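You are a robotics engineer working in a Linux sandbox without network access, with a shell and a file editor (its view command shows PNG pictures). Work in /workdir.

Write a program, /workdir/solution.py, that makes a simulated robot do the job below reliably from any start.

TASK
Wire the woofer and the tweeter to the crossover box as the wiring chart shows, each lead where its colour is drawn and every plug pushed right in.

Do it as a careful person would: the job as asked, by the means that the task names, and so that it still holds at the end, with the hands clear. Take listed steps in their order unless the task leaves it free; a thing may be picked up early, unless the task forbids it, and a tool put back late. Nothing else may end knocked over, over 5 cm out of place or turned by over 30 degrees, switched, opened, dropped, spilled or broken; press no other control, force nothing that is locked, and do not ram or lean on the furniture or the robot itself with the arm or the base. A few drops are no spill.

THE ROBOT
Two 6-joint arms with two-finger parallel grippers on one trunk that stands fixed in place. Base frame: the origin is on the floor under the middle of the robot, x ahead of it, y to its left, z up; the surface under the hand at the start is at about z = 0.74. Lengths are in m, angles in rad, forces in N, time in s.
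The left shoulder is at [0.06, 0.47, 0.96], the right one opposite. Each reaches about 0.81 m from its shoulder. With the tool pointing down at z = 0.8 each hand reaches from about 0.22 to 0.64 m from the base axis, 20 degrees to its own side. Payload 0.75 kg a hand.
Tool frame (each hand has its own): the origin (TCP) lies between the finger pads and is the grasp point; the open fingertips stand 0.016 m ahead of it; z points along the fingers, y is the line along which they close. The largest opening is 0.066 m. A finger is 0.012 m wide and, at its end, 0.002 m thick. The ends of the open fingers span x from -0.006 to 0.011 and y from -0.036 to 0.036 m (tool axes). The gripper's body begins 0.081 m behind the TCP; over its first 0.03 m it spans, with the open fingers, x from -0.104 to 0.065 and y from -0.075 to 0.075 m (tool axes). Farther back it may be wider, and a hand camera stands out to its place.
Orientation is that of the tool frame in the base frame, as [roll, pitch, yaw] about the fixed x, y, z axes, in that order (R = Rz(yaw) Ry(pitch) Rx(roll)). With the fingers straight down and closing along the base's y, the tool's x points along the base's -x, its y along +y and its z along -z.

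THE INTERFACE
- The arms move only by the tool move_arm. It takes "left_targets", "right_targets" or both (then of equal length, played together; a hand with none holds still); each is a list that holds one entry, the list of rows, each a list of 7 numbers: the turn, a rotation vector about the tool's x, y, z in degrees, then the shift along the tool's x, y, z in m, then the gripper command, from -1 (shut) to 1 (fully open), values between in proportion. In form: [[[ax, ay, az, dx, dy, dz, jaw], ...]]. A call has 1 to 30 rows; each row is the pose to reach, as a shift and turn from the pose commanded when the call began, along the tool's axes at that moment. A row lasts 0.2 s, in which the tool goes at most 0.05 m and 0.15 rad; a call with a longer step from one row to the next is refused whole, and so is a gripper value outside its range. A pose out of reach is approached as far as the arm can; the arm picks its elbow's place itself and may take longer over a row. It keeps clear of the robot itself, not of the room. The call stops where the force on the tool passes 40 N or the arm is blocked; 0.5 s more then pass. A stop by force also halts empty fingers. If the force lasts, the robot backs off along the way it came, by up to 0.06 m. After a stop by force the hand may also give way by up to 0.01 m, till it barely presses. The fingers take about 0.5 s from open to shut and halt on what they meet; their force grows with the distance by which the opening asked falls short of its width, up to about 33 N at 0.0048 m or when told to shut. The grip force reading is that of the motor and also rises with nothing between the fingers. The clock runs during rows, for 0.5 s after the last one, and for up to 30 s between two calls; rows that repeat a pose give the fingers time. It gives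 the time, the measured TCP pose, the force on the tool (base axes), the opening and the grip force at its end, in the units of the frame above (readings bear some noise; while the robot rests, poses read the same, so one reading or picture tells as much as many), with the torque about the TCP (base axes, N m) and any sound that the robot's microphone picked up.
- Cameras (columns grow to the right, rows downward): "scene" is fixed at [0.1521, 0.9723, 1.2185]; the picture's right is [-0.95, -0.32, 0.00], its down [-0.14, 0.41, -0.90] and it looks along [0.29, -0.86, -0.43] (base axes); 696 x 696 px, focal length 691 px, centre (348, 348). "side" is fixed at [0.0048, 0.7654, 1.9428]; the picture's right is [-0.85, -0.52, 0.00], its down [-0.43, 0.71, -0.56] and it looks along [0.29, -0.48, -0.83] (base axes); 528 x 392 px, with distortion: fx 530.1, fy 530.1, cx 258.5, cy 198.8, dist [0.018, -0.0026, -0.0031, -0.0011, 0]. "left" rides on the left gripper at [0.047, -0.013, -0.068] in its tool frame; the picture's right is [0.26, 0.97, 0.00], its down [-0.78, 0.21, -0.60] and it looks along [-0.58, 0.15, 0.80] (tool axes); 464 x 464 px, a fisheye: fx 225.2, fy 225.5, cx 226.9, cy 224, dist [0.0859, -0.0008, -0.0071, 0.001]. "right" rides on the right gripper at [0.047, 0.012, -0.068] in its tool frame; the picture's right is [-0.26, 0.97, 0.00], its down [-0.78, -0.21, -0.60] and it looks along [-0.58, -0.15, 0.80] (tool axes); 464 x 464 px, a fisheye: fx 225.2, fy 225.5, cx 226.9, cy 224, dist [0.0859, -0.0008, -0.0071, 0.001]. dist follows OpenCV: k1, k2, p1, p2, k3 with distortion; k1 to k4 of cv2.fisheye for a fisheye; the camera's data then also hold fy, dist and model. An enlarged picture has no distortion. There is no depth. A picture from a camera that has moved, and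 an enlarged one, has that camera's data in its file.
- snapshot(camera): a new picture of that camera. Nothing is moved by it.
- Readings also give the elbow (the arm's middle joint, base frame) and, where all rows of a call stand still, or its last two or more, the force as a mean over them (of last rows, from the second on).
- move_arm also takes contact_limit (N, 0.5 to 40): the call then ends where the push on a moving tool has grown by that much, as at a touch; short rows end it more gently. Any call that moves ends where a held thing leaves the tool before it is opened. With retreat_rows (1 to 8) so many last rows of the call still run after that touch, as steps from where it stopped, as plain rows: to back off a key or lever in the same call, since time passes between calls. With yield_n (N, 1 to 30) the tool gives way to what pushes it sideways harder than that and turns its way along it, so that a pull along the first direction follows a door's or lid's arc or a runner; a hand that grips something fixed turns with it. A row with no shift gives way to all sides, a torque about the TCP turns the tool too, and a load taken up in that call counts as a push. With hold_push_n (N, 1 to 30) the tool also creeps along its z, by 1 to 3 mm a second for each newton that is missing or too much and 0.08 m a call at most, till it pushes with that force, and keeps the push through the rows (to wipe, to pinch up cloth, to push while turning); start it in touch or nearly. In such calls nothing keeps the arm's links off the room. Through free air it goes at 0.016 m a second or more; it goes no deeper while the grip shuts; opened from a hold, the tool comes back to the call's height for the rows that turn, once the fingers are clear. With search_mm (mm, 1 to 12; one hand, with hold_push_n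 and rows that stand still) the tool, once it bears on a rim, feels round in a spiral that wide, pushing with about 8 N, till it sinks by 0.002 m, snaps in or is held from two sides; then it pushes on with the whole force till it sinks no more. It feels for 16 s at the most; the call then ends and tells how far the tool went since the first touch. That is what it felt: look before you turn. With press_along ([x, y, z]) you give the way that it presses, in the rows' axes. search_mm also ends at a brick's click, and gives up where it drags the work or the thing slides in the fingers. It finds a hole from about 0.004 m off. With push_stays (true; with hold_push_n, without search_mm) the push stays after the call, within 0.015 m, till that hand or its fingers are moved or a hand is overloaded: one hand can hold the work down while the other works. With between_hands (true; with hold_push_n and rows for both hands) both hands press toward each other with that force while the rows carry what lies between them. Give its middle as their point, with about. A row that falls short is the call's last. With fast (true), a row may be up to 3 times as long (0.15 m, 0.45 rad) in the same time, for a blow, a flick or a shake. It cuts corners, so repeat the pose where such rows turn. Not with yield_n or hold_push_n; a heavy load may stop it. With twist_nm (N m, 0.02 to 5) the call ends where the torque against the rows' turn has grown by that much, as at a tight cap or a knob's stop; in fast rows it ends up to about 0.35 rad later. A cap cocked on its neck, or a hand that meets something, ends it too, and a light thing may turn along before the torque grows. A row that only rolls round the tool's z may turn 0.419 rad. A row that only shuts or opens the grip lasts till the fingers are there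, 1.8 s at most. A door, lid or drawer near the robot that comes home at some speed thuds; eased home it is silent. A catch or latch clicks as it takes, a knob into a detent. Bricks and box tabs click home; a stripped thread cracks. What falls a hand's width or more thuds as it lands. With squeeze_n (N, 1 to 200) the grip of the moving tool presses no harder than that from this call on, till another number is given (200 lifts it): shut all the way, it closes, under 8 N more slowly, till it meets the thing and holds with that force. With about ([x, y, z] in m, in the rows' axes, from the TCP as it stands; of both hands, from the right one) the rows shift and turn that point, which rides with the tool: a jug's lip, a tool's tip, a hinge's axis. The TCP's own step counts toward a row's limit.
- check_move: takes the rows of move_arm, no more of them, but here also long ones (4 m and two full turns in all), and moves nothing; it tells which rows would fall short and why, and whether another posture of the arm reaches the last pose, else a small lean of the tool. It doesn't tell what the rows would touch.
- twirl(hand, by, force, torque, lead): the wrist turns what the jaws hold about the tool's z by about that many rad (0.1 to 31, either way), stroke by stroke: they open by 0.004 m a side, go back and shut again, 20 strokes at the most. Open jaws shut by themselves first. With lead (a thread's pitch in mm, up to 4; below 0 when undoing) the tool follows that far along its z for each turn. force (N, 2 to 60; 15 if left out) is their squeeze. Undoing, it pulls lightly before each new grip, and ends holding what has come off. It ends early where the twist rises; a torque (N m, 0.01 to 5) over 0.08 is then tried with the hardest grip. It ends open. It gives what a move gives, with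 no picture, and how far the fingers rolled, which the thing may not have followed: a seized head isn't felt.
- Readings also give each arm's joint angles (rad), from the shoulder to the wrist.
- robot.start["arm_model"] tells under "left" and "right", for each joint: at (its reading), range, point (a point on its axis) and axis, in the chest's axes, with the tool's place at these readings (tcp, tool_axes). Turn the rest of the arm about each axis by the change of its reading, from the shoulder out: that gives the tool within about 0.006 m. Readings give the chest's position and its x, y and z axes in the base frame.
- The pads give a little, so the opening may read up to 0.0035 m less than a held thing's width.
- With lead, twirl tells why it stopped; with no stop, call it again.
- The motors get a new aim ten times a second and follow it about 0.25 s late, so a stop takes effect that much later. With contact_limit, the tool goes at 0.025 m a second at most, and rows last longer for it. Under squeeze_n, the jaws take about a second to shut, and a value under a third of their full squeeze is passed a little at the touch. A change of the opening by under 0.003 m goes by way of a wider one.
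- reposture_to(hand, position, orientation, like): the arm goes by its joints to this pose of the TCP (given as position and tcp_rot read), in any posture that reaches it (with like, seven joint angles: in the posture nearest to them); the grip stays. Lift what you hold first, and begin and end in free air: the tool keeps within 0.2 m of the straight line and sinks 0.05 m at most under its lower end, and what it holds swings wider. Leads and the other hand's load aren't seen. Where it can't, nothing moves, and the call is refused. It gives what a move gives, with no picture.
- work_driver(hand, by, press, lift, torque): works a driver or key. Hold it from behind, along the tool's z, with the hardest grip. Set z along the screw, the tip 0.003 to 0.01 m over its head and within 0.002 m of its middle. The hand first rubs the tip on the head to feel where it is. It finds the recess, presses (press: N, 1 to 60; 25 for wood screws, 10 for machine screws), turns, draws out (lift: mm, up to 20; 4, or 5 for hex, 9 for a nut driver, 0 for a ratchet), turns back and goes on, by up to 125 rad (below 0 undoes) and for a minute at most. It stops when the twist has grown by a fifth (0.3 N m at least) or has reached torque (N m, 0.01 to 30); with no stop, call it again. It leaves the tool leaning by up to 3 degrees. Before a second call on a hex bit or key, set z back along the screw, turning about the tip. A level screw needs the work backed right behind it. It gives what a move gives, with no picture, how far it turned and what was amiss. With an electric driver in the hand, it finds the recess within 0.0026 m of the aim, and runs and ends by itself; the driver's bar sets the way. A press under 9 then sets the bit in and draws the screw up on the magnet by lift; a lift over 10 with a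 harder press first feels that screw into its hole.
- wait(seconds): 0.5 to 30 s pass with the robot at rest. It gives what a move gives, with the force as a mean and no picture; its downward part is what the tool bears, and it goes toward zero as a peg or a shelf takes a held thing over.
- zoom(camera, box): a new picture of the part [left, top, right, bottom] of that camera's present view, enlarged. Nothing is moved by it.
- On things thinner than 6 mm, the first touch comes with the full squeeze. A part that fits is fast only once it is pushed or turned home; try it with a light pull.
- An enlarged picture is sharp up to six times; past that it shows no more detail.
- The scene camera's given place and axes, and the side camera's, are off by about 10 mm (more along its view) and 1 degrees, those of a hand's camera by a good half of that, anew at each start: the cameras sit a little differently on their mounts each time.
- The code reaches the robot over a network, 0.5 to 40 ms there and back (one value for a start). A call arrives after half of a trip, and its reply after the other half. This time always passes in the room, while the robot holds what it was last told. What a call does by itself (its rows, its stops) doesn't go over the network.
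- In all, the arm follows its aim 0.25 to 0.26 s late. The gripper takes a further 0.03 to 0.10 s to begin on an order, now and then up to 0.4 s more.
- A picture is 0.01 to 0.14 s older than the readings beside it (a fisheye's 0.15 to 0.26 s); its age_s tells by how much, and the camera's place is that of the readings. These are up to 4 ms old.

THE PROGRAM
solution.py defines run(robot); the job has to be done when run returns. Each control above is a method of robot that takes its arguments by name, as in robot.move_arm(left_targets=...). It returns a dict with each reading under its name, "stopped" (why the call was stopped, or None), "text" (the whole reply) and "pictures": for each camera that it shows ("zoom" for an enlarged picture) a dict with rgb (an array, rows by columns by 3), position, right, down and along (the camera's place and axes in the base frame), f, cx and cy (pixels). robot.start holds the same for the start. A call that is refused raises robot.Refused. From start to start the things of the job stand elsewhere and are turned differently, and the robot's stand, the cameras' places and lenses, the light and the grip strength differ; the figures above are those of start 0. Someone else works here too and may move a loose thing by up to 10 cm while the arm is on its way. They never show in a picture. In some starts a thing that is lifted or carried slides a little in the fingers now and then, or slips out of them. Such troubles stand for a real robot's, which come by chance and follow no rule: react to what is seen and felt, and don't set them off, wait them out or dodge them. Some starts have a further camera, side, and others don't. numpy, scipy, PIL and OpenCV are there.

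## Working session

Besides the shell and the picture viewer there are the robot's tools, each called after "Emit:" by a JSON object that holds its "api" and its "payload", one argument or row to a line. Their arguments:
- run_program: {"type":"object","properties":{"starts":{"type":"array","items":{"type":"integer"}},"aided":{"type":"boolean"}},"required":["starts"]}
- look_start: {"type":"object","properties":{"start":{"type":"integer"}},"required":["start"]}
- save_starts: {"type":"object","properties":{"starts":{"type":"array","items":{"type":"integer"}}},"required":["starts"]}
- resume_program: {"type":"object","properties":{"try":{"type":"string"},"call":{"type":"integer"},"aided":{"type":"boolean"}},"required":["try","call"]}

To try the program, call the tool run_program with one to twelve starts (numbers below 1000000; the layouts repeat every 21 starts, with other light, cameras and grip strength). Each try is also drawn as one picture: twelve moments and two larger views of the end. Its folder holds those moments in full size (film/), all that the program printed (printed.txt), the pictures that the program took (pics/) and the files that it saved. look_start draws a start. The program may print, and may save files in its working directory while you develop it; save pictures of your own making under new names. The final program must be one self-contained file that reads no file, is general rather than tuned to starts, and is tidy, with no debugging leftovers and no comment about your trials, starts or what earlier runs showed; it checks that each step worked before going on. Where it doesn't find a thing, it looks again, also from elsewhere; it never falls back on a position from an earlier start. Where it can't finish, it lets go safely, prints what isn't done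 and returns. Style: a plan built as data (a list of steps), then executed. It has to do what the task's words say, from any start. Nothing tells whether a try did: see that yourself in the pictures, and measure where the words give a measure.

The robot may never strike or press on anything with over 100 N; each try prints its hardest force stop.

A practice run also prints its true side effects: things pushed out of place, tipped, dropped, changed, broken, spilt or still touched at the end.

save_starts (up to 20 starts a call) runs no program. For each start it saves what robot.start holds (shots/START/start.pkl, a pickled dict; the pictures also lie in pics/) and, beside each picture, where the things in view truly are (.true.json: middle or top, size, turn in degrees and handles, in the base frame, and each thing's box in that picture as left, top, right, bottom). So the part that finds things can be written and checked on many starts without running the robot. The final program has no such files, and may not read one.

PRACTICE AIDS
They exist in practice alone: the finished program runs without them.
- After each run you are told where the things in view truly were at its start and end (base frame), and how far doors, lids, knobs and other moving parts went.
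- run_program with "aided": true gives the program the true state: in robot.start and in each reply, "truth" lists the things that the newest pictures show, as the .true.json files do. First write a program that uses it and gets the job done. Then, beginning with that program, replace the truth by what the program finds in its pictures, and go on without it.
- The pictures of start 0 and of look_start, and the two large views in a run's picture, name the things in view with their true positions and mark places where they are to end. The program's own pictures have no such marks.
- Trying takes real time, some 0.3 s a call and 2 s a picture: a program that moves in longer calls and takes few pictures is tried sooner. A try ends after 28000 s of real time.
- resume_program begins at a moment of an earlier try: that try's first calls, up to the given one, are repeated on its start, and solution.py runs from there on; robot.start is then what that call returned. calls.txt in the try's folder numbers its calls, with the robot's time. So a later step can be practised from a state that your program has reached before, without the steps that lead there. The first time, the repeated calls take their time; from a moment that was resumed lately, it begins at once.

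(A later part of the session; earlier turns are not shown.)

View /workdir/tmp/m.jpg

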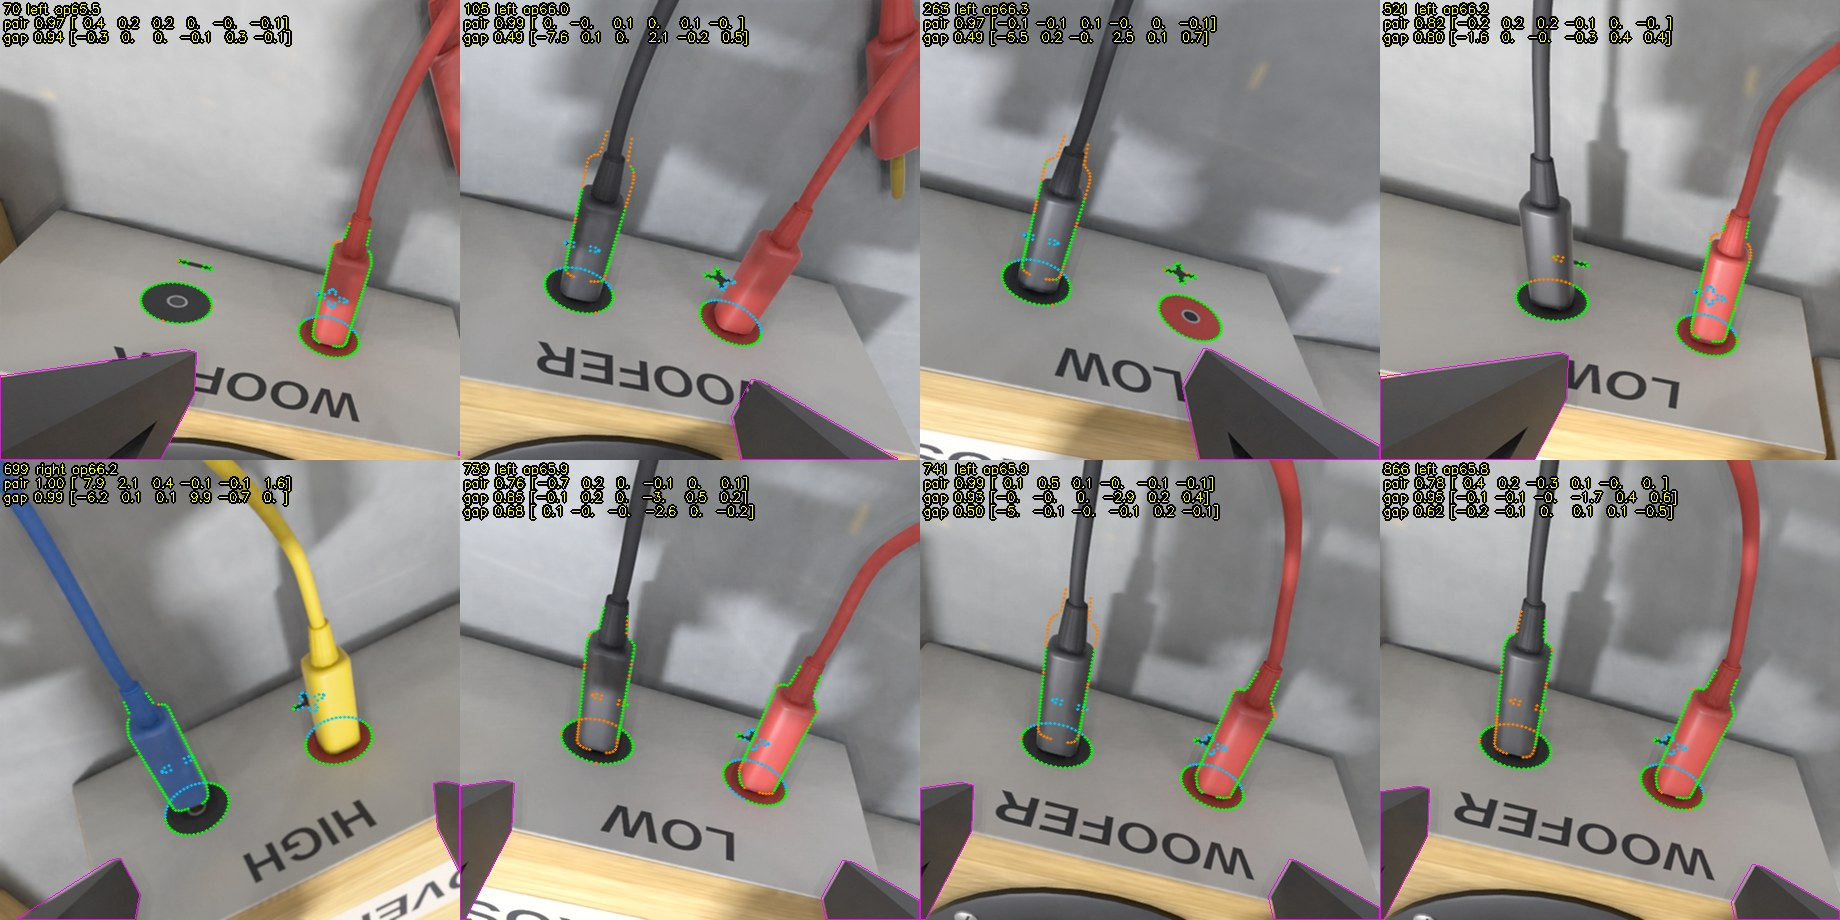

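```bash
cd /workdir/dev; python3 tl.py 014_start1 | cut -c1-200 | grep -v "^[0-9]* t=[0-9]* a look" | head -120
```

```text
0 t=0 the hand cameras
4 t=7 the boxes
28 t=46 the chart
31 t=56 the leads
43 t=84 the red plug in woofer +
    46 hold left cost 0.10 lean -0 pitch 16
    59-75 run->[-2.  -0.3  0.1] push n=13 end [17.7 -0.1 -1.7] F [-20.   3.   7.] minFx -20 owed 12.9
    80 gap 0  0.73 [-1.2 -0.  -0.1  0.5  0.4  0.3]
    83-89 run->[16.8  1.1  0.1] push n=3 end [17.  -0.3 -0.7] F [-12.   3.   6.] minFx -12 owed 6.9
    94 gap 0  0.81 [-0.2 -0.1 -0.  -0.1  0.2  0.5]
94 t=146 the red plug in LOW +
    96 hold left cost 0.09 lean -0 pitch 16
    109-129 run->[-1.3  0.1  0.7] push n=17 end [17.9 -0.6 -4.7] F [-19.   8.   6.] minFx -20 owed 23.3
    134 gap 2  0.94 [-4.7  0.2  0.  -3.   0.7 -0.1]
    137-152 run->[13.  -0.5  0.9] push n=12 end [23.2 -0.2 -1.4] F [-19.  10.   7.] minFx -19 owed 20.3
    157 gap 2  0.83 [-0.  -0.  -0.  -0.7  0.3  0.2]
157 t=217 the black plug in woofer -
    159 hold left cost 0.47 lean -0 pitch 21
    172-188 run->[-2.5 -0.  -0.1] push n=13 end [17.7 -0.3 -1.6] F [-19.   3.   7.] minFx -19 owed 12.3
    193 gap 1  0.53 [-6.3  0.  -0.   4.2  0.1  0.7]
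    196-216 run->[13.2 -1.2  0.2] push n=17 end [27.2 -2.8 -2.9] F [-26.  -1.   1.] minFx -26 owed 27.0
    221 gap 1  0.56 [-5.5  0.   0.   0.8 -0.1  0.8]
    224-243 run->[12.3  0.2  0.3] push n=16 end [25.2 -0.2 -3.8] F [-21.   1.   4.] minFx -22 owed 27.4
    248 gap 1  0.57 [-4.2  0.  -0.   2.9  0.1  0.8]
    248 TROUBLE the black plug in woofer -: the black plug is not right in the socket woofer -
248 t=322 the black plug in woofer -
    251-262 run->[13.6 -0.7  0.4] push n=8 end [16.9 -0.5 -1.2] F [-17.   2.   5.] minFx -17 owed 16.9
    267 gap 1  0.54 [-5.5 -0.1 -0.   2.  -0.   0.8]
    270-282 run->[11.3  0.6  0.1] push n=9 end [17.1 -0.3 -2.9] F [-17.   4.  -1.] minFx -19 owed 18.0
    287 gap 1  0.56 [-5.9 -0.  -0.   2.4  0.   0.8]
    287 TROUBLE the black plug in woofer -: the black plug is not right in the socket woofer -
290 t=370 the black plug in woofer -
    293-309 run->[12.7 -1.   0.3] push n=13 end [20.   0.2 -3.7] F [-20.   1.   4.] minFx -20 owed 24.6
    314 gap 1  0.56 [-5.2  0.  -0.   2.2  0.2  0.9]
    317-331 run->[13.4  0.2  0. ] push n=11 end [17.2 -0.4 -2.5] F [-21.   2.   4.] minFx -21 owed 23.1
    336 gap 1  0.55 [-5.5  0.1  0.   1.7 -0.   0.7]
    336 TROUBLE the black plug in woofer -: the black plug is not right in the socket woofer -
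339 t=425 the black plug in LOW -
    343 hold left cost 0.15 lean -0 pitch 16
    350 hold  black 0.57 [-2.  -0.3  2.4 -0.2  4.6 -1. ]
    351 STOP stopped in row 4 (left hand): the arm was blocked; the commanded pose is now the measured one
    351 TROUBLE the black plug in LOW -: the left arm stopped in row 4 (left hand): the arm was blocked; the commanded pose is now the measured one
    355 STOP stopped in row 5 (left hand): the force on the tool passed its limit at 43 N (the readings are from 
355 t=447 the black plug in LOW -
    357 hold left cost 1.71 lean -0 pitch 16
    361 follow  black 0.70 [-0.1 -0.4  0.  -0.6  0.1  0. ]
    362 STOP stopped in row 4 (left hand): the force on the tool passed its limit at 48 N (the readings are from 
    362 TROUBLE the black plug in LOW -: the left arm stopped in row 4 (left hand): the force on the tool passed its limit at 48 N (the readings are from after the st
365 t=460 the black plug in LOW -
    367 hold left cost 1.72 lean -0 pitch 16
    371 follow  black 0.68 [-0.2  0.1 -0.6  2.  -0.9 -0.4]
    372 STOP stopped in row 5 (left hand): the force on the tool passed its limit at 43 N (the readings are from 
    372 TROUBLE the black plug in LOW -: the left arm stopped in row 5 (left hand): the force on the tool passed its limit at 43 N (the readings are from after the st
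375 t=473 the yellow plug in HIGH +
    378 hold right cost 0.09 lean 0 pitch 16
    391-414 run->[-2.   0.8  1.3] push n=20 end [22.9  1.1 -2.2] F [-21. -11.   6.] minFx -21 owed 25.1
    419 gap 4  0.97 [-0.1  0.2 -0.1 -1.3  0.7 -0.8]
419 t=528 the blue plug in HIGH -
    421 hold right cost 0.50 lean 0 pitch 16
    436-454 run->[-0.9  0.6  0.1] push n=15 end [18.4  0.8 -1.4] F [-17.  -8.   8.] minFx -17 owed 18.2
    459 gap 5  0.93 [-0.2  0.2 -0.1 -0.3  0.2 -0.7]
459 t=573 the blue plug in tweeter +
    461 hold right cost 0.09 lean 0 pitch 16
    476-497 run->[-0.9  0.1  0.5] push n=18 end [21.6  0.6 -1.4] F [-20.  -1.   4.] minFx -20 owed 22.5
    502 gap 6  0.98 [-0.1  0.1 -0.   4.5  0.1 -0.2]
502 t=625 the yellow plug in tweeter -
    504 hold right cost 0.21 lean 0 pitch 21
    519-538 run->[-1.9  0.1  0.6] push n=16 end [22.8 -3.  -0.1] F [-21.  -2.   7.] minFx -21 owed 15.3
    543 gap 7  0.85 [ -0.4   0.2   0.  -10.6  -0.1  -1.1]
    545 gap 6  0.83 [-0.3  0.3  0.1 12.3 -0.4  0.4]
    545 gap 7  0.98 [ 0.   0.4 -0.2  6.3 -0.1 -1. ]
    547 gap 4  0.98 [-0.   0.1 -0.  -1.6  0.8  0.2]
    547 gap 5  0.82 [-0.1  0.1 -0.   4.4  0.  -0.5]
    550 gap 2  0.84 [-0.6  0.   0.   0.9  0.4  0.6]
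    550 gap 3  0.06 [ 0.1  0.   0.  13.4 -0.  -0.1]
    552 gap 0  0.88 [-0.1 -0.  -0.2 -5.4  0.8  0.9]
    552 gap 1  0.60 [-0.9  0.  -0.   0.4  0.2  0.1]
552 t=689 the red plug in woofer +
552 t=689 the red plug in LOW +
552 t=689 the black plug in woofer -
552 t=689 the black plug in LOW -
    554 hold left cost 4.65 lean -0 pitch 16
    554 TROUBLE the black plug in LOW -: no hand can take the black plug as it lies
557 t=696 the black plug in LOW -
    583 hold left cost 2.03 lean -10 pitch 16
    585 follow  black 0.67 [-0.1  0.4 -1.4  0.6  1.2  0.1]
    587 follow  black 0.63 [-1.5  0.2 -1.4  2.7 -1.4 -0.5]
    588 STOP stopped in row 5 (left hand): the force on the tool passed its limit at 44 N (the readings are from 
    588 TROUBLE the black plug in LOW -: the left arm stopped in row 5 (left hand): the force on the tool passed its limit at 44 N (the readings are from after the st
591 t=774 the black plug in LOW -
    593 hold left cost 2.06 lean -10 pitch 16
    597 follow  black 0.68 [-2.7  0.1 -0.6  1.5 -0.3 -0.3]
    599 follow  black 0.69 [-0.5 -0.3  0.4  0.7 -0.3 -0. ]
    601 follow  black 0.63 [-0.8 -0.2  0.3  0.1 -0.8  0.1]
    610-626 run->[-1.9 -0.1  0.5] push n=13 end [17.4 -0.3 -1. ] F [-13.   8.   5.] minFx -13 owed 13.2
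    631 gap 3  0.53 [-4.7  0.1 -0.  -6.2  0.2  1.1]
    634-651 run->[13.3  0.3 -0.9] push n=14 end [20.6 -1.7 -3.9] F [-20.  10.   4.] minFx -20 owed 27.7
    656 gap 3  0.47 [-5.   0.1  0.  -9.3  0.   0.6]
    659-675 run->[13.3 -0.3  0.5] push n=13 end [19.4 -1.6 -3.5] F [-20.  12.   6.] minFx -20 owed 26.2
    680 gap 3  0.45 [-2.8  0.1 -0.  -8.4  0.2  1.1]
    680 TROUBLE the black plug in LOW -: the black plug is not right in the socket LOW -
680 t=875 the yellow plug in HIGH +
680 t=875 the blue plug in HIGH -
680 t=875 the blue plug in tweeter +
680 t=875 the yellow plug in tweeter -
    683 gap 6  1.00 [-0.1  0.1  0.1  1.  -0.4 -0.1]
    683 gap 7  0.99 [ 0.   0.4 -0.2  6.5  0.  -0.9]
    685 gap 4  0.99 [ 0.  -0.  -0.1 -2.4  0.9  0.4]
    685 gap 5  0.84 [-0.   0.  -0.   5.8  0.  -0.3]
    688 gap 2  0.95 [ -0.9  -0.1   0.  -21.4   0.5   1.1]
    688 gap 3  0.55 [-8.2  0.1 -0.  -8.   0.1  0.3]
    690 gap 0  0.88 [-0.  -0.1 -0.1 -5.6  0.7  0.8]
    690 gap 1  0.49 [-4.9  0.  -0.   0.2  0.2 -0. ]
690 t=898 the hands clear
t 902.2
```

```bash
cd /workdir/dev; python3 tl.py 014_start6 | cut -c1-170 | awk '/a look at tweeter/{exit} {print}'; echo ======; python3 tl.py 014_start13 | cut -c1-170 | awk '/a look at tweeter/{exit} {print}'
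```

```text
0 t=0 the hand cameras
4 t=7 the boxes
40 t=65 the chart
42 t=69 the leads
55 t=104 the red plug in woofer +
    58 hold left cost 0.18 lean -0 pitch 16
    71-88 run->[-2.8 -0.7  0.2] push n=14 end [18.3  0.4 -0.8] F [-20.   0.   7.] minFx -20 owed 13.9
    93 gap 0  0.80 [-1.4  0.2 -0.  -1.1  0.5 -0.2]
    96-101 run->[16.6  0.2 -0.5] push n=2 end [17.1 -0.  -0.8] F [-11.   1.   6.] minFx -11 owed 4.7
    106 gap 0  0.79 [ 0.1  0.   0.  -1.   0.2 -0. ]
106 t=168 the black plug in woofer -
    108 hold left cost 0.11 lean -0 pitch 16
    121-137 run->[-1.5 -0.4  0.5] push n=13 end [18.4 -0.2 -1.1] F [-18.   1.   7.] minFx -18 owed 12.6
    142 gap 1  0.51 [-6.5 -0.  -0.   3.1 -0.   0.6]
    145-157 run->[11.5 -0.9 -0.5] push n=9 end [14.6 -0.2 -3.4] F [-25.   1.   8.] minFx -25 owed 19.5
    162 gap 1  0.49 [-6.4  0.  -0.   1.3  0.   0.5]
    165-174 run->[11.4  0.2  0.1] push n=6 end [12.8 -0.2 -2.1] F [-23.   2.  10.] minFx -23 owed 13.7
    179 gap 1  0.67 [-0.1  0.1  0.   0.9 -0.1  0.4]
179 t=254 the red plug in LOW +
    181 hold left cost 0.23 lean -0 pitch 16
    194-210 run->[-1.9  0.2 -0.5] push n=13 end [18.3 -0.2 -0.8] F [-18.   4.   7.] minFx -18 owed 12.3
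    215 gap 2  0.83 [-0.8  0.2 -0.  11.3  0.3  0.4]
215 t=299 the black plug in LOW -
    217 hold left cost 0.09 lean -0 pitch 16
    230-245 run->[-2.1  0.5  1.3] push n=12 end [18.5 -0.3 -0.4] F [-14.   4.   7.] minFx -14 owed 9.4
    250 gap 3  0.51 [-5.9 -0.  -0.   3.6  0.   0.6]
    253-264 run->[12.2 -1.2  0.5] push n=8 end [14.1 -1.3 -2.7] F [-24.   8.   9.] minFx -24 owed 17.8
    269 gap 3  0.51 [-6.8  0.1 -0.   1.8  0.1  0.4]
    272-282 run->[10.6  0.5  0. ] push n=7 end [13.6 -0.9 -2.5] F [-25.   9.   9.] minFx -25 owed 15.3
    287 gap 3  0.53 [-6.2  0.  -0.   1.5  0.   0.5]
    287 TROUBLE the black plug in LOW -: the black plug is not right in the socket LOW -
290 t=391 the black plug in LOW -
    293-306 run->[11.9  0.4  0.2] push n=10 end [14.8 -0.7 -2. ] F [-25.   6.   8.] minFx -25 owed 22.3
    311 gap 3  0.53 [-6.6  0.  -0.   1.3 -0.   0.7]
    314-324 run->[11.2 -0.5 -0.5] push n=7 end [13.2 -1.2 -1.5] F [-23.   8.   9.] minFx -23 owed 15.9
    329 gap 3  0.51 [-5.4  0.  -0.   1.4 -0.   0.6]
    329 TROUBLE the black plug in LOW -: the black plug is not right in the socket LOW -
332 t=441 the black plug in LOW -
    335-348 run->[12.7  1.5  0. ] push n=10 end [14.1 -1.  -1.6] F [-26.   7.   7.] minFx -26 owed 23.4
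    353 gap 3  0.54 [-6.2  0.1  0.   1.7 -0.1  0.5]
    356-368 run->[11.9  0.3 -0.4] push n=9 end [13.5 -1.  -2.4] F [-26.   8.   8.] minFx -26 owed 20.8
    373 gap 3  0.53 [-6.7  0.   0.   1.8 -0.1  0.6]
    373 TROUBLE the black plug in LOW -: the black plug is not right in the socket LOW -
376 t=492 the yellow plug in HIGH +
    378 hold left cost 0.22 lean -10 pitch 21
    391-408 run->[-2.5 -1.4 -0.4] push n=14 end [18.2 -0.5 -0.2] F [-17.   7.   5.] minFx -17 owed 14.4
    413 gap 4  0.93 [ -0.   -0.1  -0.2 -10.3   1.5   0.6]
413 t=535 the blue plug in tweeter +
    416 hold right cost 0.21 lean 10 pitch 16
    429-445 run->[-0.3  0.7  1.5] push n=13 end [17.3  0.6 -0.3] F [-14.  -5.   4.] minFx -14 owed 14.8
    450 gap 6  0.79 [  0.1  -0.    0.  -12.8  -0.   -1. ]
450 t=583 the blue plug in HIGH -
    454 hold right cost 2.18 lean 20 pitch 31
    467-475 run->[-1.9  1.6  0.6] push n=5 end [ 4.9  0.2 -0.4] F [-4. -3.  0.] minFx -4 owed 5.7
    482-489 run->[-1.3 -0.1  1.9] push n=4 end [1.2 0.1 0.5] F [-0.  3. -2.] minFx -0 owed 7.5
    496-503 run->[-2.5  1.7 -1. ] push n=4 end [ 1.   1.7 -1.3] F [-1.  4.  3.] minFx -3 owed 6.4
    510-516 run->[-1.6  1.8  1. ] push n=3 end [ 0.2  1.6 -0.5] F [-4. -3.  1.] minFx -4 owed 5.6
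    523-529 run->[-2.3 -2.5  0.1] push n=3 end [-0.7 -1.9  5.6] F [ 5.  6. -1.] minFx 3 owed 5.9
    536-542 run->[-4.6 -1.9  3.6] push n=3 end [-4.4 -3.1  1.5] F [ 2.  3. -0.] minFx -1 owed 7.2
    548 pair 5  0.19 [105.5 -55.2   0.1   0.   -0.    7.9]
    548 TROUBLE the blue plug in HIGH -: the socket HIGH - is not in sight
554 t=708 the blue plug in HIGH -
    556 hold right cost 2.31 lean 20 pitch 31
    569-602 run->[-2.2  0.5  0.3] push n=30 end [17.2  0.1 -1.2] F [ 4. 13.  2.] minFx -9 owed 55.6
    607 gap 5  0.96 [-0.5 -0.3  0.  22.9  0.3  0.9]
607 t=769 the yellow plug in tweeter -
    609 hold right cost 1.92 lean 0 pitch 21
    622-643 run->[-1.2 -0.2  0.3] push n=18 end [17.6  0.3 -1.6] F [-11.   4.   4.] minFx -19 owed 26.2
    648 gap 7  0.87 [-0.4  0.1  0.  -9.8 -0.1 -0.7]
======
0 t=0 the hand cameras
4 t=8 the boxes
26 t=45 the chart
28 t=49 the leads
41 t=84 the red plug in woofer +
    44 hold left cost 0.18 lean -0 pitch 16
    57-73 run->[-1.9  0.7  0.1] push n=13 end [17.8 -0.  -0.4] F [-18.   2.   7.] minFx -18 owed 12.8
    78 gap 0  0.93 [-0.2 -0.  -0.1 -0.2  0.7  0.3]
78 t=128 the black plug in woofer -
    80 hold left cost 0.09 lean -0 pitch 16
    93-110 run->[-1.5  0.6 -0.5] push n=14 end [18.1 -0.2 -0.7] F [-16.   4.   5.] minFx -16 owed 15.4
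    115 gap 1  0.53 [-6.   0.1 -0.   2.7  0.   0.3]
    118-131 run->[12.7  0.5  0. ] push n=10 end [13.6 -0.3 -0.9] F [-24.   3.   8.] minFx -24 owed 23.6
    136 gap 1  0.52 [-8.  -0.1  0.   1.2 -0.3  0.6]
    139-150 run->[10.1  0.2 -0.3] push n=8 end [11.  -0.8 -1.9] F [-23.   7.  11.] minFx -23 owed 19.1
    155 gap 1  0.52 [-7.6  0.   0.   9.8 -0.   0.7]
    155 TROUBLE the black plug in woofer -: the black plug is not right in the socket woofer -
158 t=224 the black plug in woofer -
    161-176 run->[11.2  0.7 -0.3] push n=12 end [12.8 -1.1 -1.5] F [-24.   4.   6.] minFx -24 owed 27.8
    181 gap 1  0.52 [-7.8  0.  -0.  -0.4 -0.1  0.2]
    184-197 run->[11.9 -0.8  1.1] push n=10 end [12.3 -0.5 -1.2] F [-25.   7.  11.] minFx -25 owed 23.0
    202 gap 1  0.52 [-8.3 -0.   0.   9.5 -0.3  0.7]
    202 TROUBLE the black plug in woofer -: the black plug is not right in the socket woofer -
202 t=274 the black plug in woofer -
    205-220 run->[10.  -0.4 -0.9] push n=12 end [12.6 -0.5 -2.9] F [-25.   4.   9.] minFx -25 owed 27.1
    225 gap 1  0.53 [-7.3 -0.2 -0.   1.6 -0.1  0.6]
    228-240 run->[ 9.2  0.  -0.1] push n=9 end [11.9 -0.5 -2.8] F [-23.   7.  10.] minFx -23 owed 21.6
    245 gap 1  0.53 [-8.  -0.   0.   9.7 -0.3  0.8]
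    245 TROUBLE the black plug in woofer -: the black plug is not right in the socket woofer -
248 t=327 the red plug in LOW +
    250 hold left cost 0.24 lean -0 pitch 16
    254 follow  red 0.52 [ 1.1  4.   0.7 -0.2  0.5  0.8]
    256 follow  red 0.52 [-1.   2.8  0.5  1.7 -0.9  1.5]
    258 follow  red 0.70 [-1.6  4.9  0.  -3.   1.5  2.4]
    267-283 run->[-3.4  1.  -1.4] push n=13 end [18.2  0.3 -0.5] F [-12.   2.   6.] minFx -12 owed 10.9
    288 gap 2  0.87 [ 0.1  0.1 -0.  -1.9  0.8  0.3]
288 t=377 the black plug in LOW -
    293 hold left cost 0.17 lean -0 pitch 21
    298 follow  black 0.31 [-4.7 -0.2  1.3 -1.6 -0.4 -1.2]
    298 TROUBLE the black plug in LOW -: the black plug is not where it lay
301 t=415 the black plug in LOW -
    303 hold left cost 0.16 lean -10 pitch 16
    307 follow  black 0.64 [-0.3 -0.6  0.3 -0.5  2.2  0.8]
    309 follow  black 0.63 [-1.  -0.4  0.1 -1.1  2.1  0.1]
    311 follow  black 0.65 [ 1.2 -0.3  0.2  0.2  1.6  0.5]
    320-339 run->[-2.3 -0.6  1.5] push n=16 end [18.7 -0.6 -0.7] F [-20.   9.   8.] minFx -20 owed 19.0
    344 gap 3  0.54 [-3.4  0.2 -0.   5.8  0.   0.6]
    347-361 run->[14.3 -0.2  0.1] push n=11 end [16.2 -1.3 -2.1] F [-25.  16.   9.] minFx -25 owed 26.0
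    366 gap 3  0.48 [-5.4  0.1 -0.  -3.8  0.   0.6]
    369-383 run->[11.8  0.7 -0.5] push n=11 end [14.8 -1.1 -3.4] F [-25.  16.  10.] minFx -25 owed 25.3
    388 gap 3  0.45 [-7.6  0.1 -0.  -4.4  0.1  0.4]
    388 TROUBLE the black plug in LOW -: the black plug is not right in the socket LOW -
388 t=515 the black plug in LOW -
    391-406 run->[ 9.6  0.7 -0.4] push n=12 end [13.5 -1.5 -3.6] F [-25.  15.  11.] minFx -25 owed 27.0
    411 gap 3  0.45 [-6.4  0.1 -0.  -6.   0.1  0.4]
    411 TROUBLE the black plug in LOW -: the black plug is not right in the socket LOW -
414 t=545 the blue plug in tweeter +
    417 hold right cost 0.09 lean 0 pitch 16
    430-445 run->[-1.   0.9 -0.2] push n=12 end [17.5  0.7 -0.6] F [-16.  -4.   7.] minFx -16 owed 11.5
    450 gap 6  0.93 [-0.1  0.1  0.1  1.1 -0.4 -0.4]
450 t=590 the yellow plug in HIGH +
    455 hold left cost 2.30 lean -20 pitch 16
    464 STOP stopped in row 1 (left hand): the force on the tool passed its limit at 52 N (the readings are from 
    464 TROUBLE the yellow plug in HIGH +: the left arm stopped in row 1 (left hand): the force on the tool passed its limit at 52 N (the readings are from after the 
467 t=617 the yellow plug in HIGH +
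    469 hold left cost 2.30 lean -20 pitch 16
    478 STOP stopped in row 1 (left hand): the force on the tool passed its limit at 52 N (the readings are from 
    478 TROUBLE the yellow plug in HIGH +: the left arm stopped in row 1 (left hand): the force on the tool passed its limit at 52 N (the readings are from after the 
481 t=633 the yellow plug in HIGH +
    483 hold left cost 2.03 lean -20 pitch 21
    500-520 run->[-1.8  0.8 -1.6] push n=17 end [17.6 -0.3 -0.2] F [-15.   7.   2.] minFx -15 owed 23.1
    525 gap 4  0.95 [ -0.2  -0.1  -0.1 -22.6   0.6   0.3]
525 t=683 the yellow plug in tweeter -
    528 hold right cost 0.09 lean 0 pitch 16
    543-558 run->[-2.6 -0.9  0.3] push n=12 end [17.3  0.2  0.1] F [-12.  -2.   5.] minFx -13 owed 10.0
    563 gap 7  0.92 [-0.   0.1  0.1  2.5 -0.4 -0.3]
563 t=731 the blue plug in HIGH -
    567 hold right cost 0.15 lean 10 pitch 16
    582-598 run->[-2.5 -0.7 -0.6] push n=13 end [17.5  0.1 -0.7] F [-12.  -4.   3.] minFx -12 owed 12.5
    603 gap 5  0.97 [ 0.1  0.3  0.  10.8 -0.2 -0.9]
```

```bash
cd /workdir/dev; python3 tl.py 014_start1 339 375 full | cut -c1-200; python3 show.py 014_start1 339:372 4 460
```

```text
339 t=425 the black plug in LOW -
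    341 plugs [('black', np.float32(0.76), array([435.,  85.]), -22), ('black', np.float32(0.51), array([439.,  83.]), -22), ('black', np.float32(0.51), array([326., 211.]), -150)]
    343 plugs [('black', np.float32(0.67), array([430.,  88.]), -23), ('black', np.float32(0.48), array([480., 192.]), -89), ('black', np.float32(0.64), array([372., 101.]), -11)]
    343 hold left cost 0.15 lean -0 pitch 16
    345 follow  black 0.83 [ 5.9  0.2 -1.9  2.6  0.3  1.1]
    347 follow  black 0.74 [ 1.2  0.4 -1.   0.7 -0.2 -0.2]
    350 hold  black 0.57 [-2.  -0.3  2.4 -0.2  4.6 -1. ]
    351 STOP stopped in row 4 (left hand): the arm was blocked; the commanded pose is now the measured one
    351 TROUBLE the black plug in LOW -: the left arm stopped in row 4 (left hand): the arm was blocked; the commanded pose is now the measured one
    355 STOP stopped in row 5 (left hand): the force on the tool passed its limit at 43 N (the readings are from 
355 t=447 the black plug in LOW -
    357 plugs [('black', np.float32(0.48), array([479., 193.]), -91), ('black', np.float32(0.76), array([438., 103.]), -13), ('black', np.float32(0.48), array([372., 100.]), -53)]
    357 hold left cost 1.71 lean -0 pitch 16
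    359 follow  black 0.83 [ 0.5  0.3 -1.8  1.1  0.8  0.1]
    361 follow  black 0.70 [-0.1 -0.4  0.  -0.6  0.1  0. ]
    362 STOP stopped in row 4 (left hand): the force on the tool passed its limit at 48 N (the readings are from 
    362 TROUBLE the black plug in LOW -: the left arm stopped in row 4 (left hand): the force on the tool passed its limit at 48 N (the readings are from after the st
365 t=460 the black plug in LOW -
    367 plugs [('black', np.float32(0.69), array([439., 104.]), -13), ('black', np.float32(0.55), array([393., 109.]), -5), ('black', np.float32(0.49), array([345., 111.]), -178)]
    367 hold left cost 1.72 lean -0 pitch 16
    369 follow  black 0.72 [-0.8 -0.2 -1.6  0.8 -0.3  0. ]
    371 follow  black 0.68 [-0.2  0.1 -0.6  2.  -0.9 -0.4]
    372 STOP stopped in row 5 (left hand): the force on the tool passed its limit at 43 N (the readings are from 
    372 TROUBLE the black plug in LOW -: the left arm stopped in row 5 (left hand): the force on the tool passed its limit at 43 N (the readings are from after the st
375 t=473 the yellow plug in HIGH +
t 902.2
11 pictures
```

View /workdir/tmp/m.jpg

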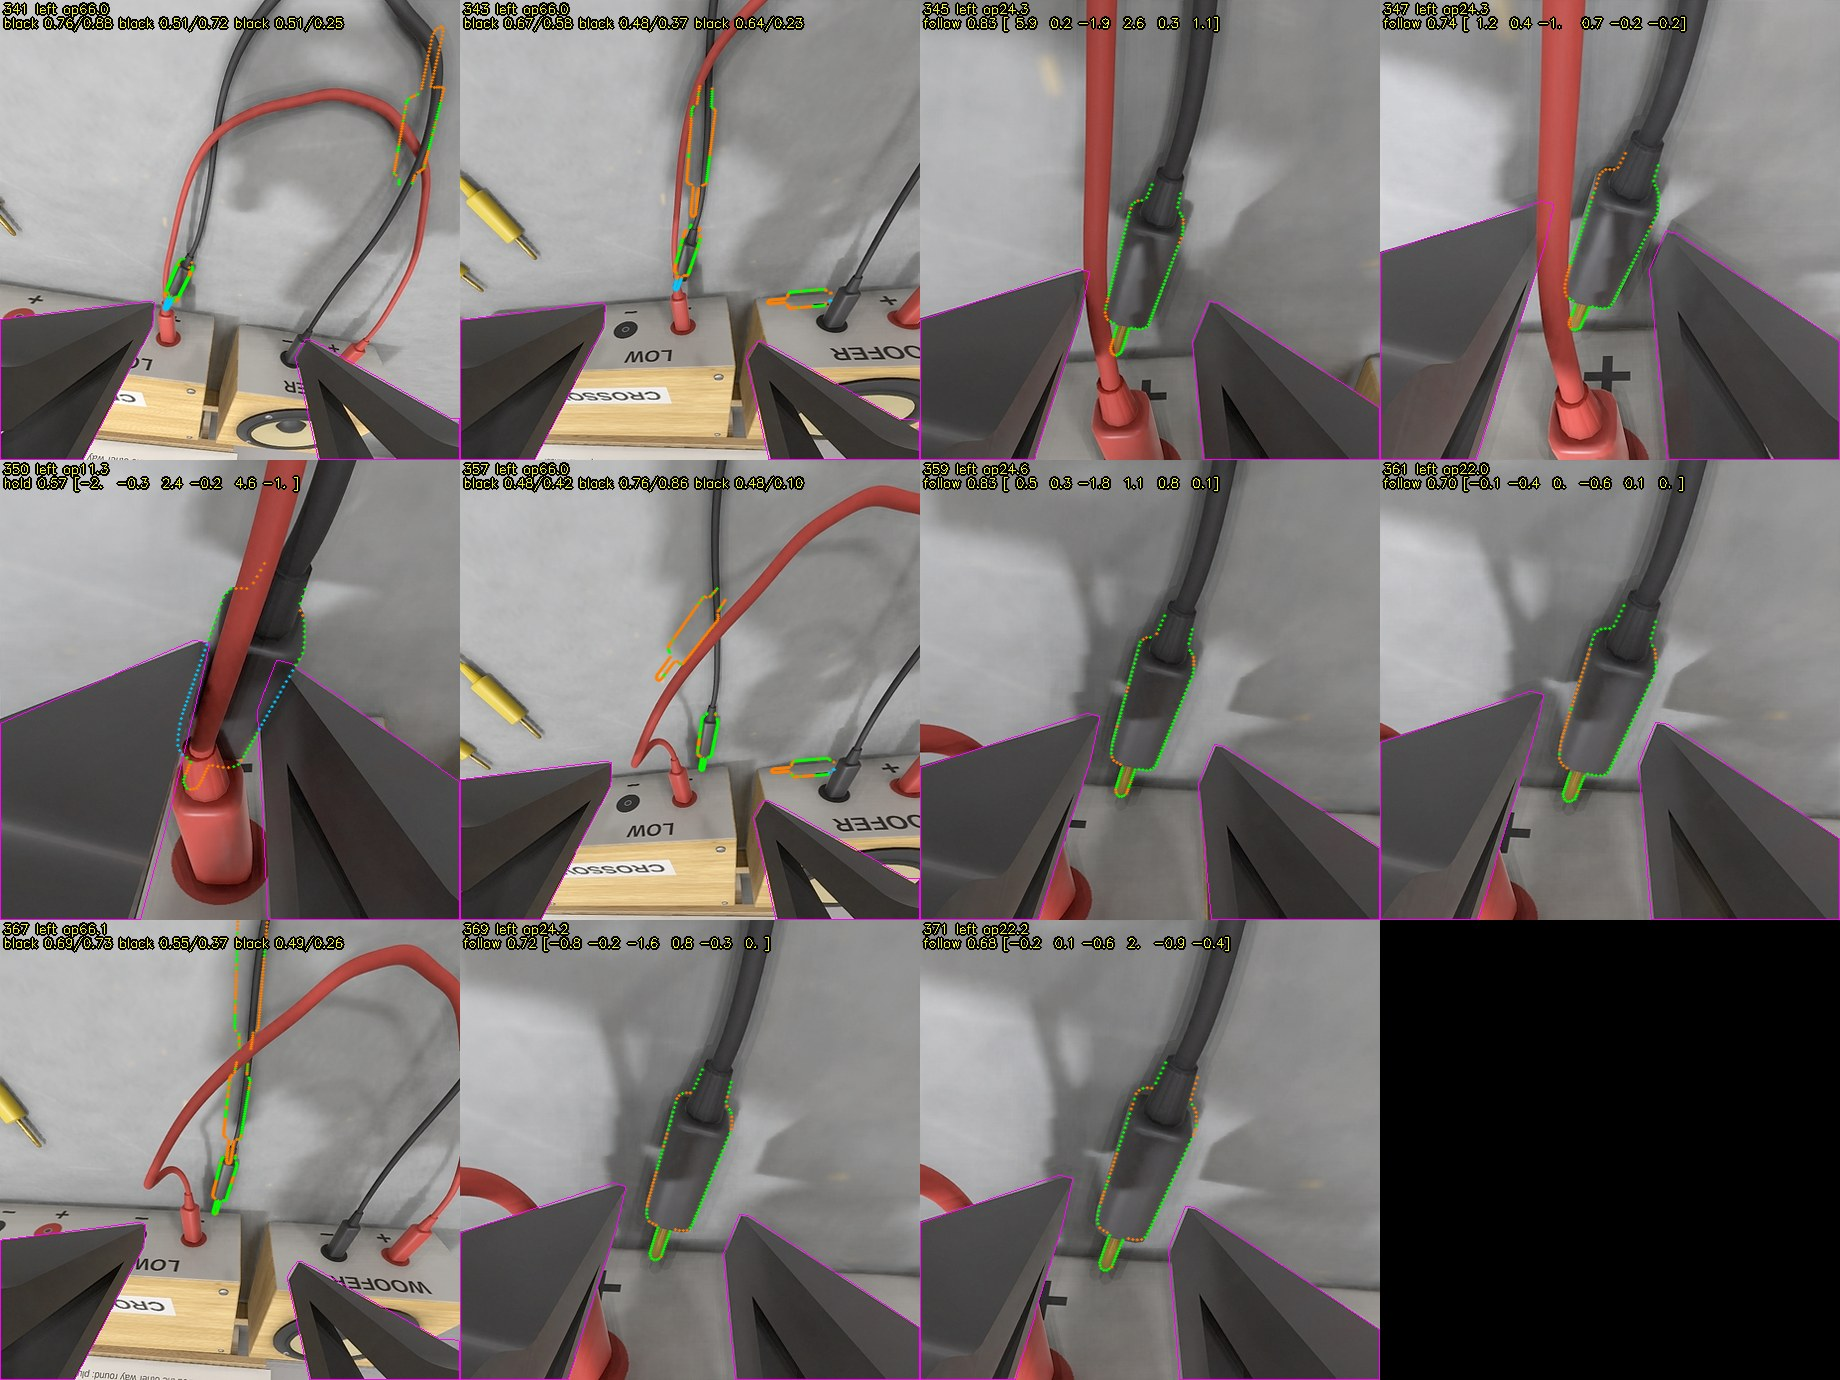

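```bash
cd /workdir/dev; python3 tl.py 014_start13 245 311 full | cut -c1-200 | grep -v "run\|push"; python3 tl.py 014_start13 450 499 full | cut -c1-200 | grep -v "run\|push"; python3 show.py 014_start13 250,252,254,258,261,293,298,303,455,457,459,463 4 460
```

```text
    245 pair 1  0.99 [ 0.3  0.3  0.3 -0.   0.  -0.1]
    245 gap 1  0.53 [-8.  -0.   0.   9.7 -0.3  0.8]
    245 TROUBLE the black plug in woofer -: the black plug is not right in the socket woofer -
248 t=327 the red plug in LOW +
    250 plugs [('red', np.float32(0.77), array([400., 220.]), -19)]
    250 hold left cost 0.24 lean -0 pitch 16
    252 follow  red 0.89 [-0.1  0.1  0.6 -0.3  1.3  0.3]
    254 follow  red 0.52 [ 1.1  4.   0.7 -0.2  0.5  0.8]
    256 follow  red 0.52 [-1.   2.8  0.5  1.7 -0.9  1.5]
    258 follow  red 0.70 [-1.6  4.9  0.  -3.   1.5  2.4]
    261 hold  red 0.91 [ 1.9  0.2  0.  -0.5  2.3  1.2]
    264 pair 2  0.98 [ 0.  -0.3  0.5  0.1 -0.   0. ]
    266 hold  red 1.00 [-0.3  0.   1.6 -0.3 27.9  1. ]
    288 pair 2  0.98 [-0.3  0.1 -0.2 -0.1  0.  -0.1]
    288 gap 2  0.87 [ 0.1  0.1 -0.  -1.9  0.8  0.3]
288 t=377 the black plug in LOW -
    290 plugs [('black', np.float32(0.58), array([482.,  53.]), 151), ('black', np.float32(0.48), array([326.,  31.]), -100)]
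    293 plugs [('black', np.float32(0.49), array([372., 194.]), -80), ('black', np.float32(0.93), array([483.,  52.]), -13), ('black', np.float32(0.6), array([435.,  67.]), 168)]
    293 hold left cost 0.17 lean -0 pitch 21
    296 follow  black 0.76 [ 0.5  1.7 -1.3  3.9  0.6 -2.8]
    298 follow  black 0.31 [-4.7 -0.2  1.3 -1.6 -0.4 -1.2]
    298 TROUBLE the black plug in LOW -: the black plug is not where it lay
301 t=415 the black plug in LOW -
    303 plugs [('black', np.float32(0.86), array([478.,  56.]), -11), ('black', np.float32(0.47), array([437.,  49.]), -37)]
    303 hold left cost 0.16 lean -10 pitch 16
    305 follow  black 0.78 [ 3.4  0.  -0.2 -0.2  1.3 -0.2]
    307 follow  black 0.64 [-0.3 -0.6  0.3 -0.5  2.2  0.8]
    309 follow  black 0.63 [-1.  -0.4  0.1 -1.1  2.1  0.1]
    311 follow  black 0.65 [ 1.2 -0.3  0.2  0.2  1.6  0.5]
t 964.8
    450 pair 6  0.93 [ 0.2  0.2 -0.  -0.1 -0.1 -0. ]
    450 gap 6  0.93 [-0.1  0.1  0.1  1.1 -0.4 -0.4]
450 t=590 the yellow plug in HIGH +
    452 plugs [('yellow', np.float32(0.83), array([455., -96.]), -23), ('yellow', np.float32(0.69), array([478.,  97.]), 16)]
    455 plugs [('yellow', np.float32(0.86), array([477.,  95.]), 18)]
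    455 hold left cost 2.30 lean -20 pitch 16
    457 follow  yellow 0.88 [ 0.3 -0.3  0.4 -0.4  1.1 -0.3]
    459 follow  yellow 0.98 [-0.5 -0.1 -0.1  2.7  0.8  0.8]
    461 follow  yellow 0.97 [ 0.3 -0.1  0.2  0.5 -0.5  0.7]
    463 follow  yellow 0.97 [ 0.   0.   0.  -4.2  0.1  0. ]
    464 STOP stopped in row 1 (left hand): the force on the tool passed its limit at 52 N (the readings are from 
    464 TROUBLE the yellow plug in HIGH +: the left arm stopped in row 1 (left hand): the force on the tool passed its limit at 52 N (the readings are from after the 
467 t=617 the yellow plug in HIGH +
    469 plugs [('yellow', np.float32(0.86), array([477.,  94.]), 18)]
    469 hold left cost 2.30 lean -20 pitch 16
    471 follow  yellow 0.96 [ 0.1 -0.4  0.7  0.8  2.7  0. ]
    473 follow  yellow 0.98 [-0.5 -0.2 -0.4  1.3 -1.2  0.1]
    475 follow  yellow 0.99 [-0.1  0.1  0.4 -4.8  0.1  0.3]
    477 follow  yellow 0.99 [-0.1 -0.1  0.3 -4.   0.3  0.4]
    478 STOP stopped in row 1 (left hand): the force on the tool passed its limit at 52 N (the readings are from 
    478 TROUBLE the yellow plug in HIGH +: the left arm stopped in row 1 (left hand): the force on the tool passed its limit at 52 N (the readings are from after the 
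481 t=633 the yellow plug in HIGH +
    483 plugs [('yellow', np.float32(0.9), array([479.,  91.]), 17)]
    483 hold left cost 2.03 lean -20 pitch 21
    485 follow  yellow 0.92 [ 0.  -0.3  0.5  1.6  1.7 -0.1]
    487 follow  yellow 0.98 [-0.8  0.1  0.1  1.2 -0.1  0.2]
    489 follow  yellow 0.99 [-0.1 -0.  -0.  -0.6  0.1 -0.1]
    491 follow  yellow 0.97 [-0.  -0.2 -0.1  1.  -0.1  0.1]
    494 hold  yellow 0.79 [ 1.4  0.2  2.5 -2.6 -0.4 -0. ]
    497 pair 4  0.92 [-0.3  1.2  0.5  0.1 -0.1 -0.3]
    499 hold  yellow 1.00 [-0.7 -0.   1.2 -0.7 -0.4  0. ]
t 964.8
12 pictures
```

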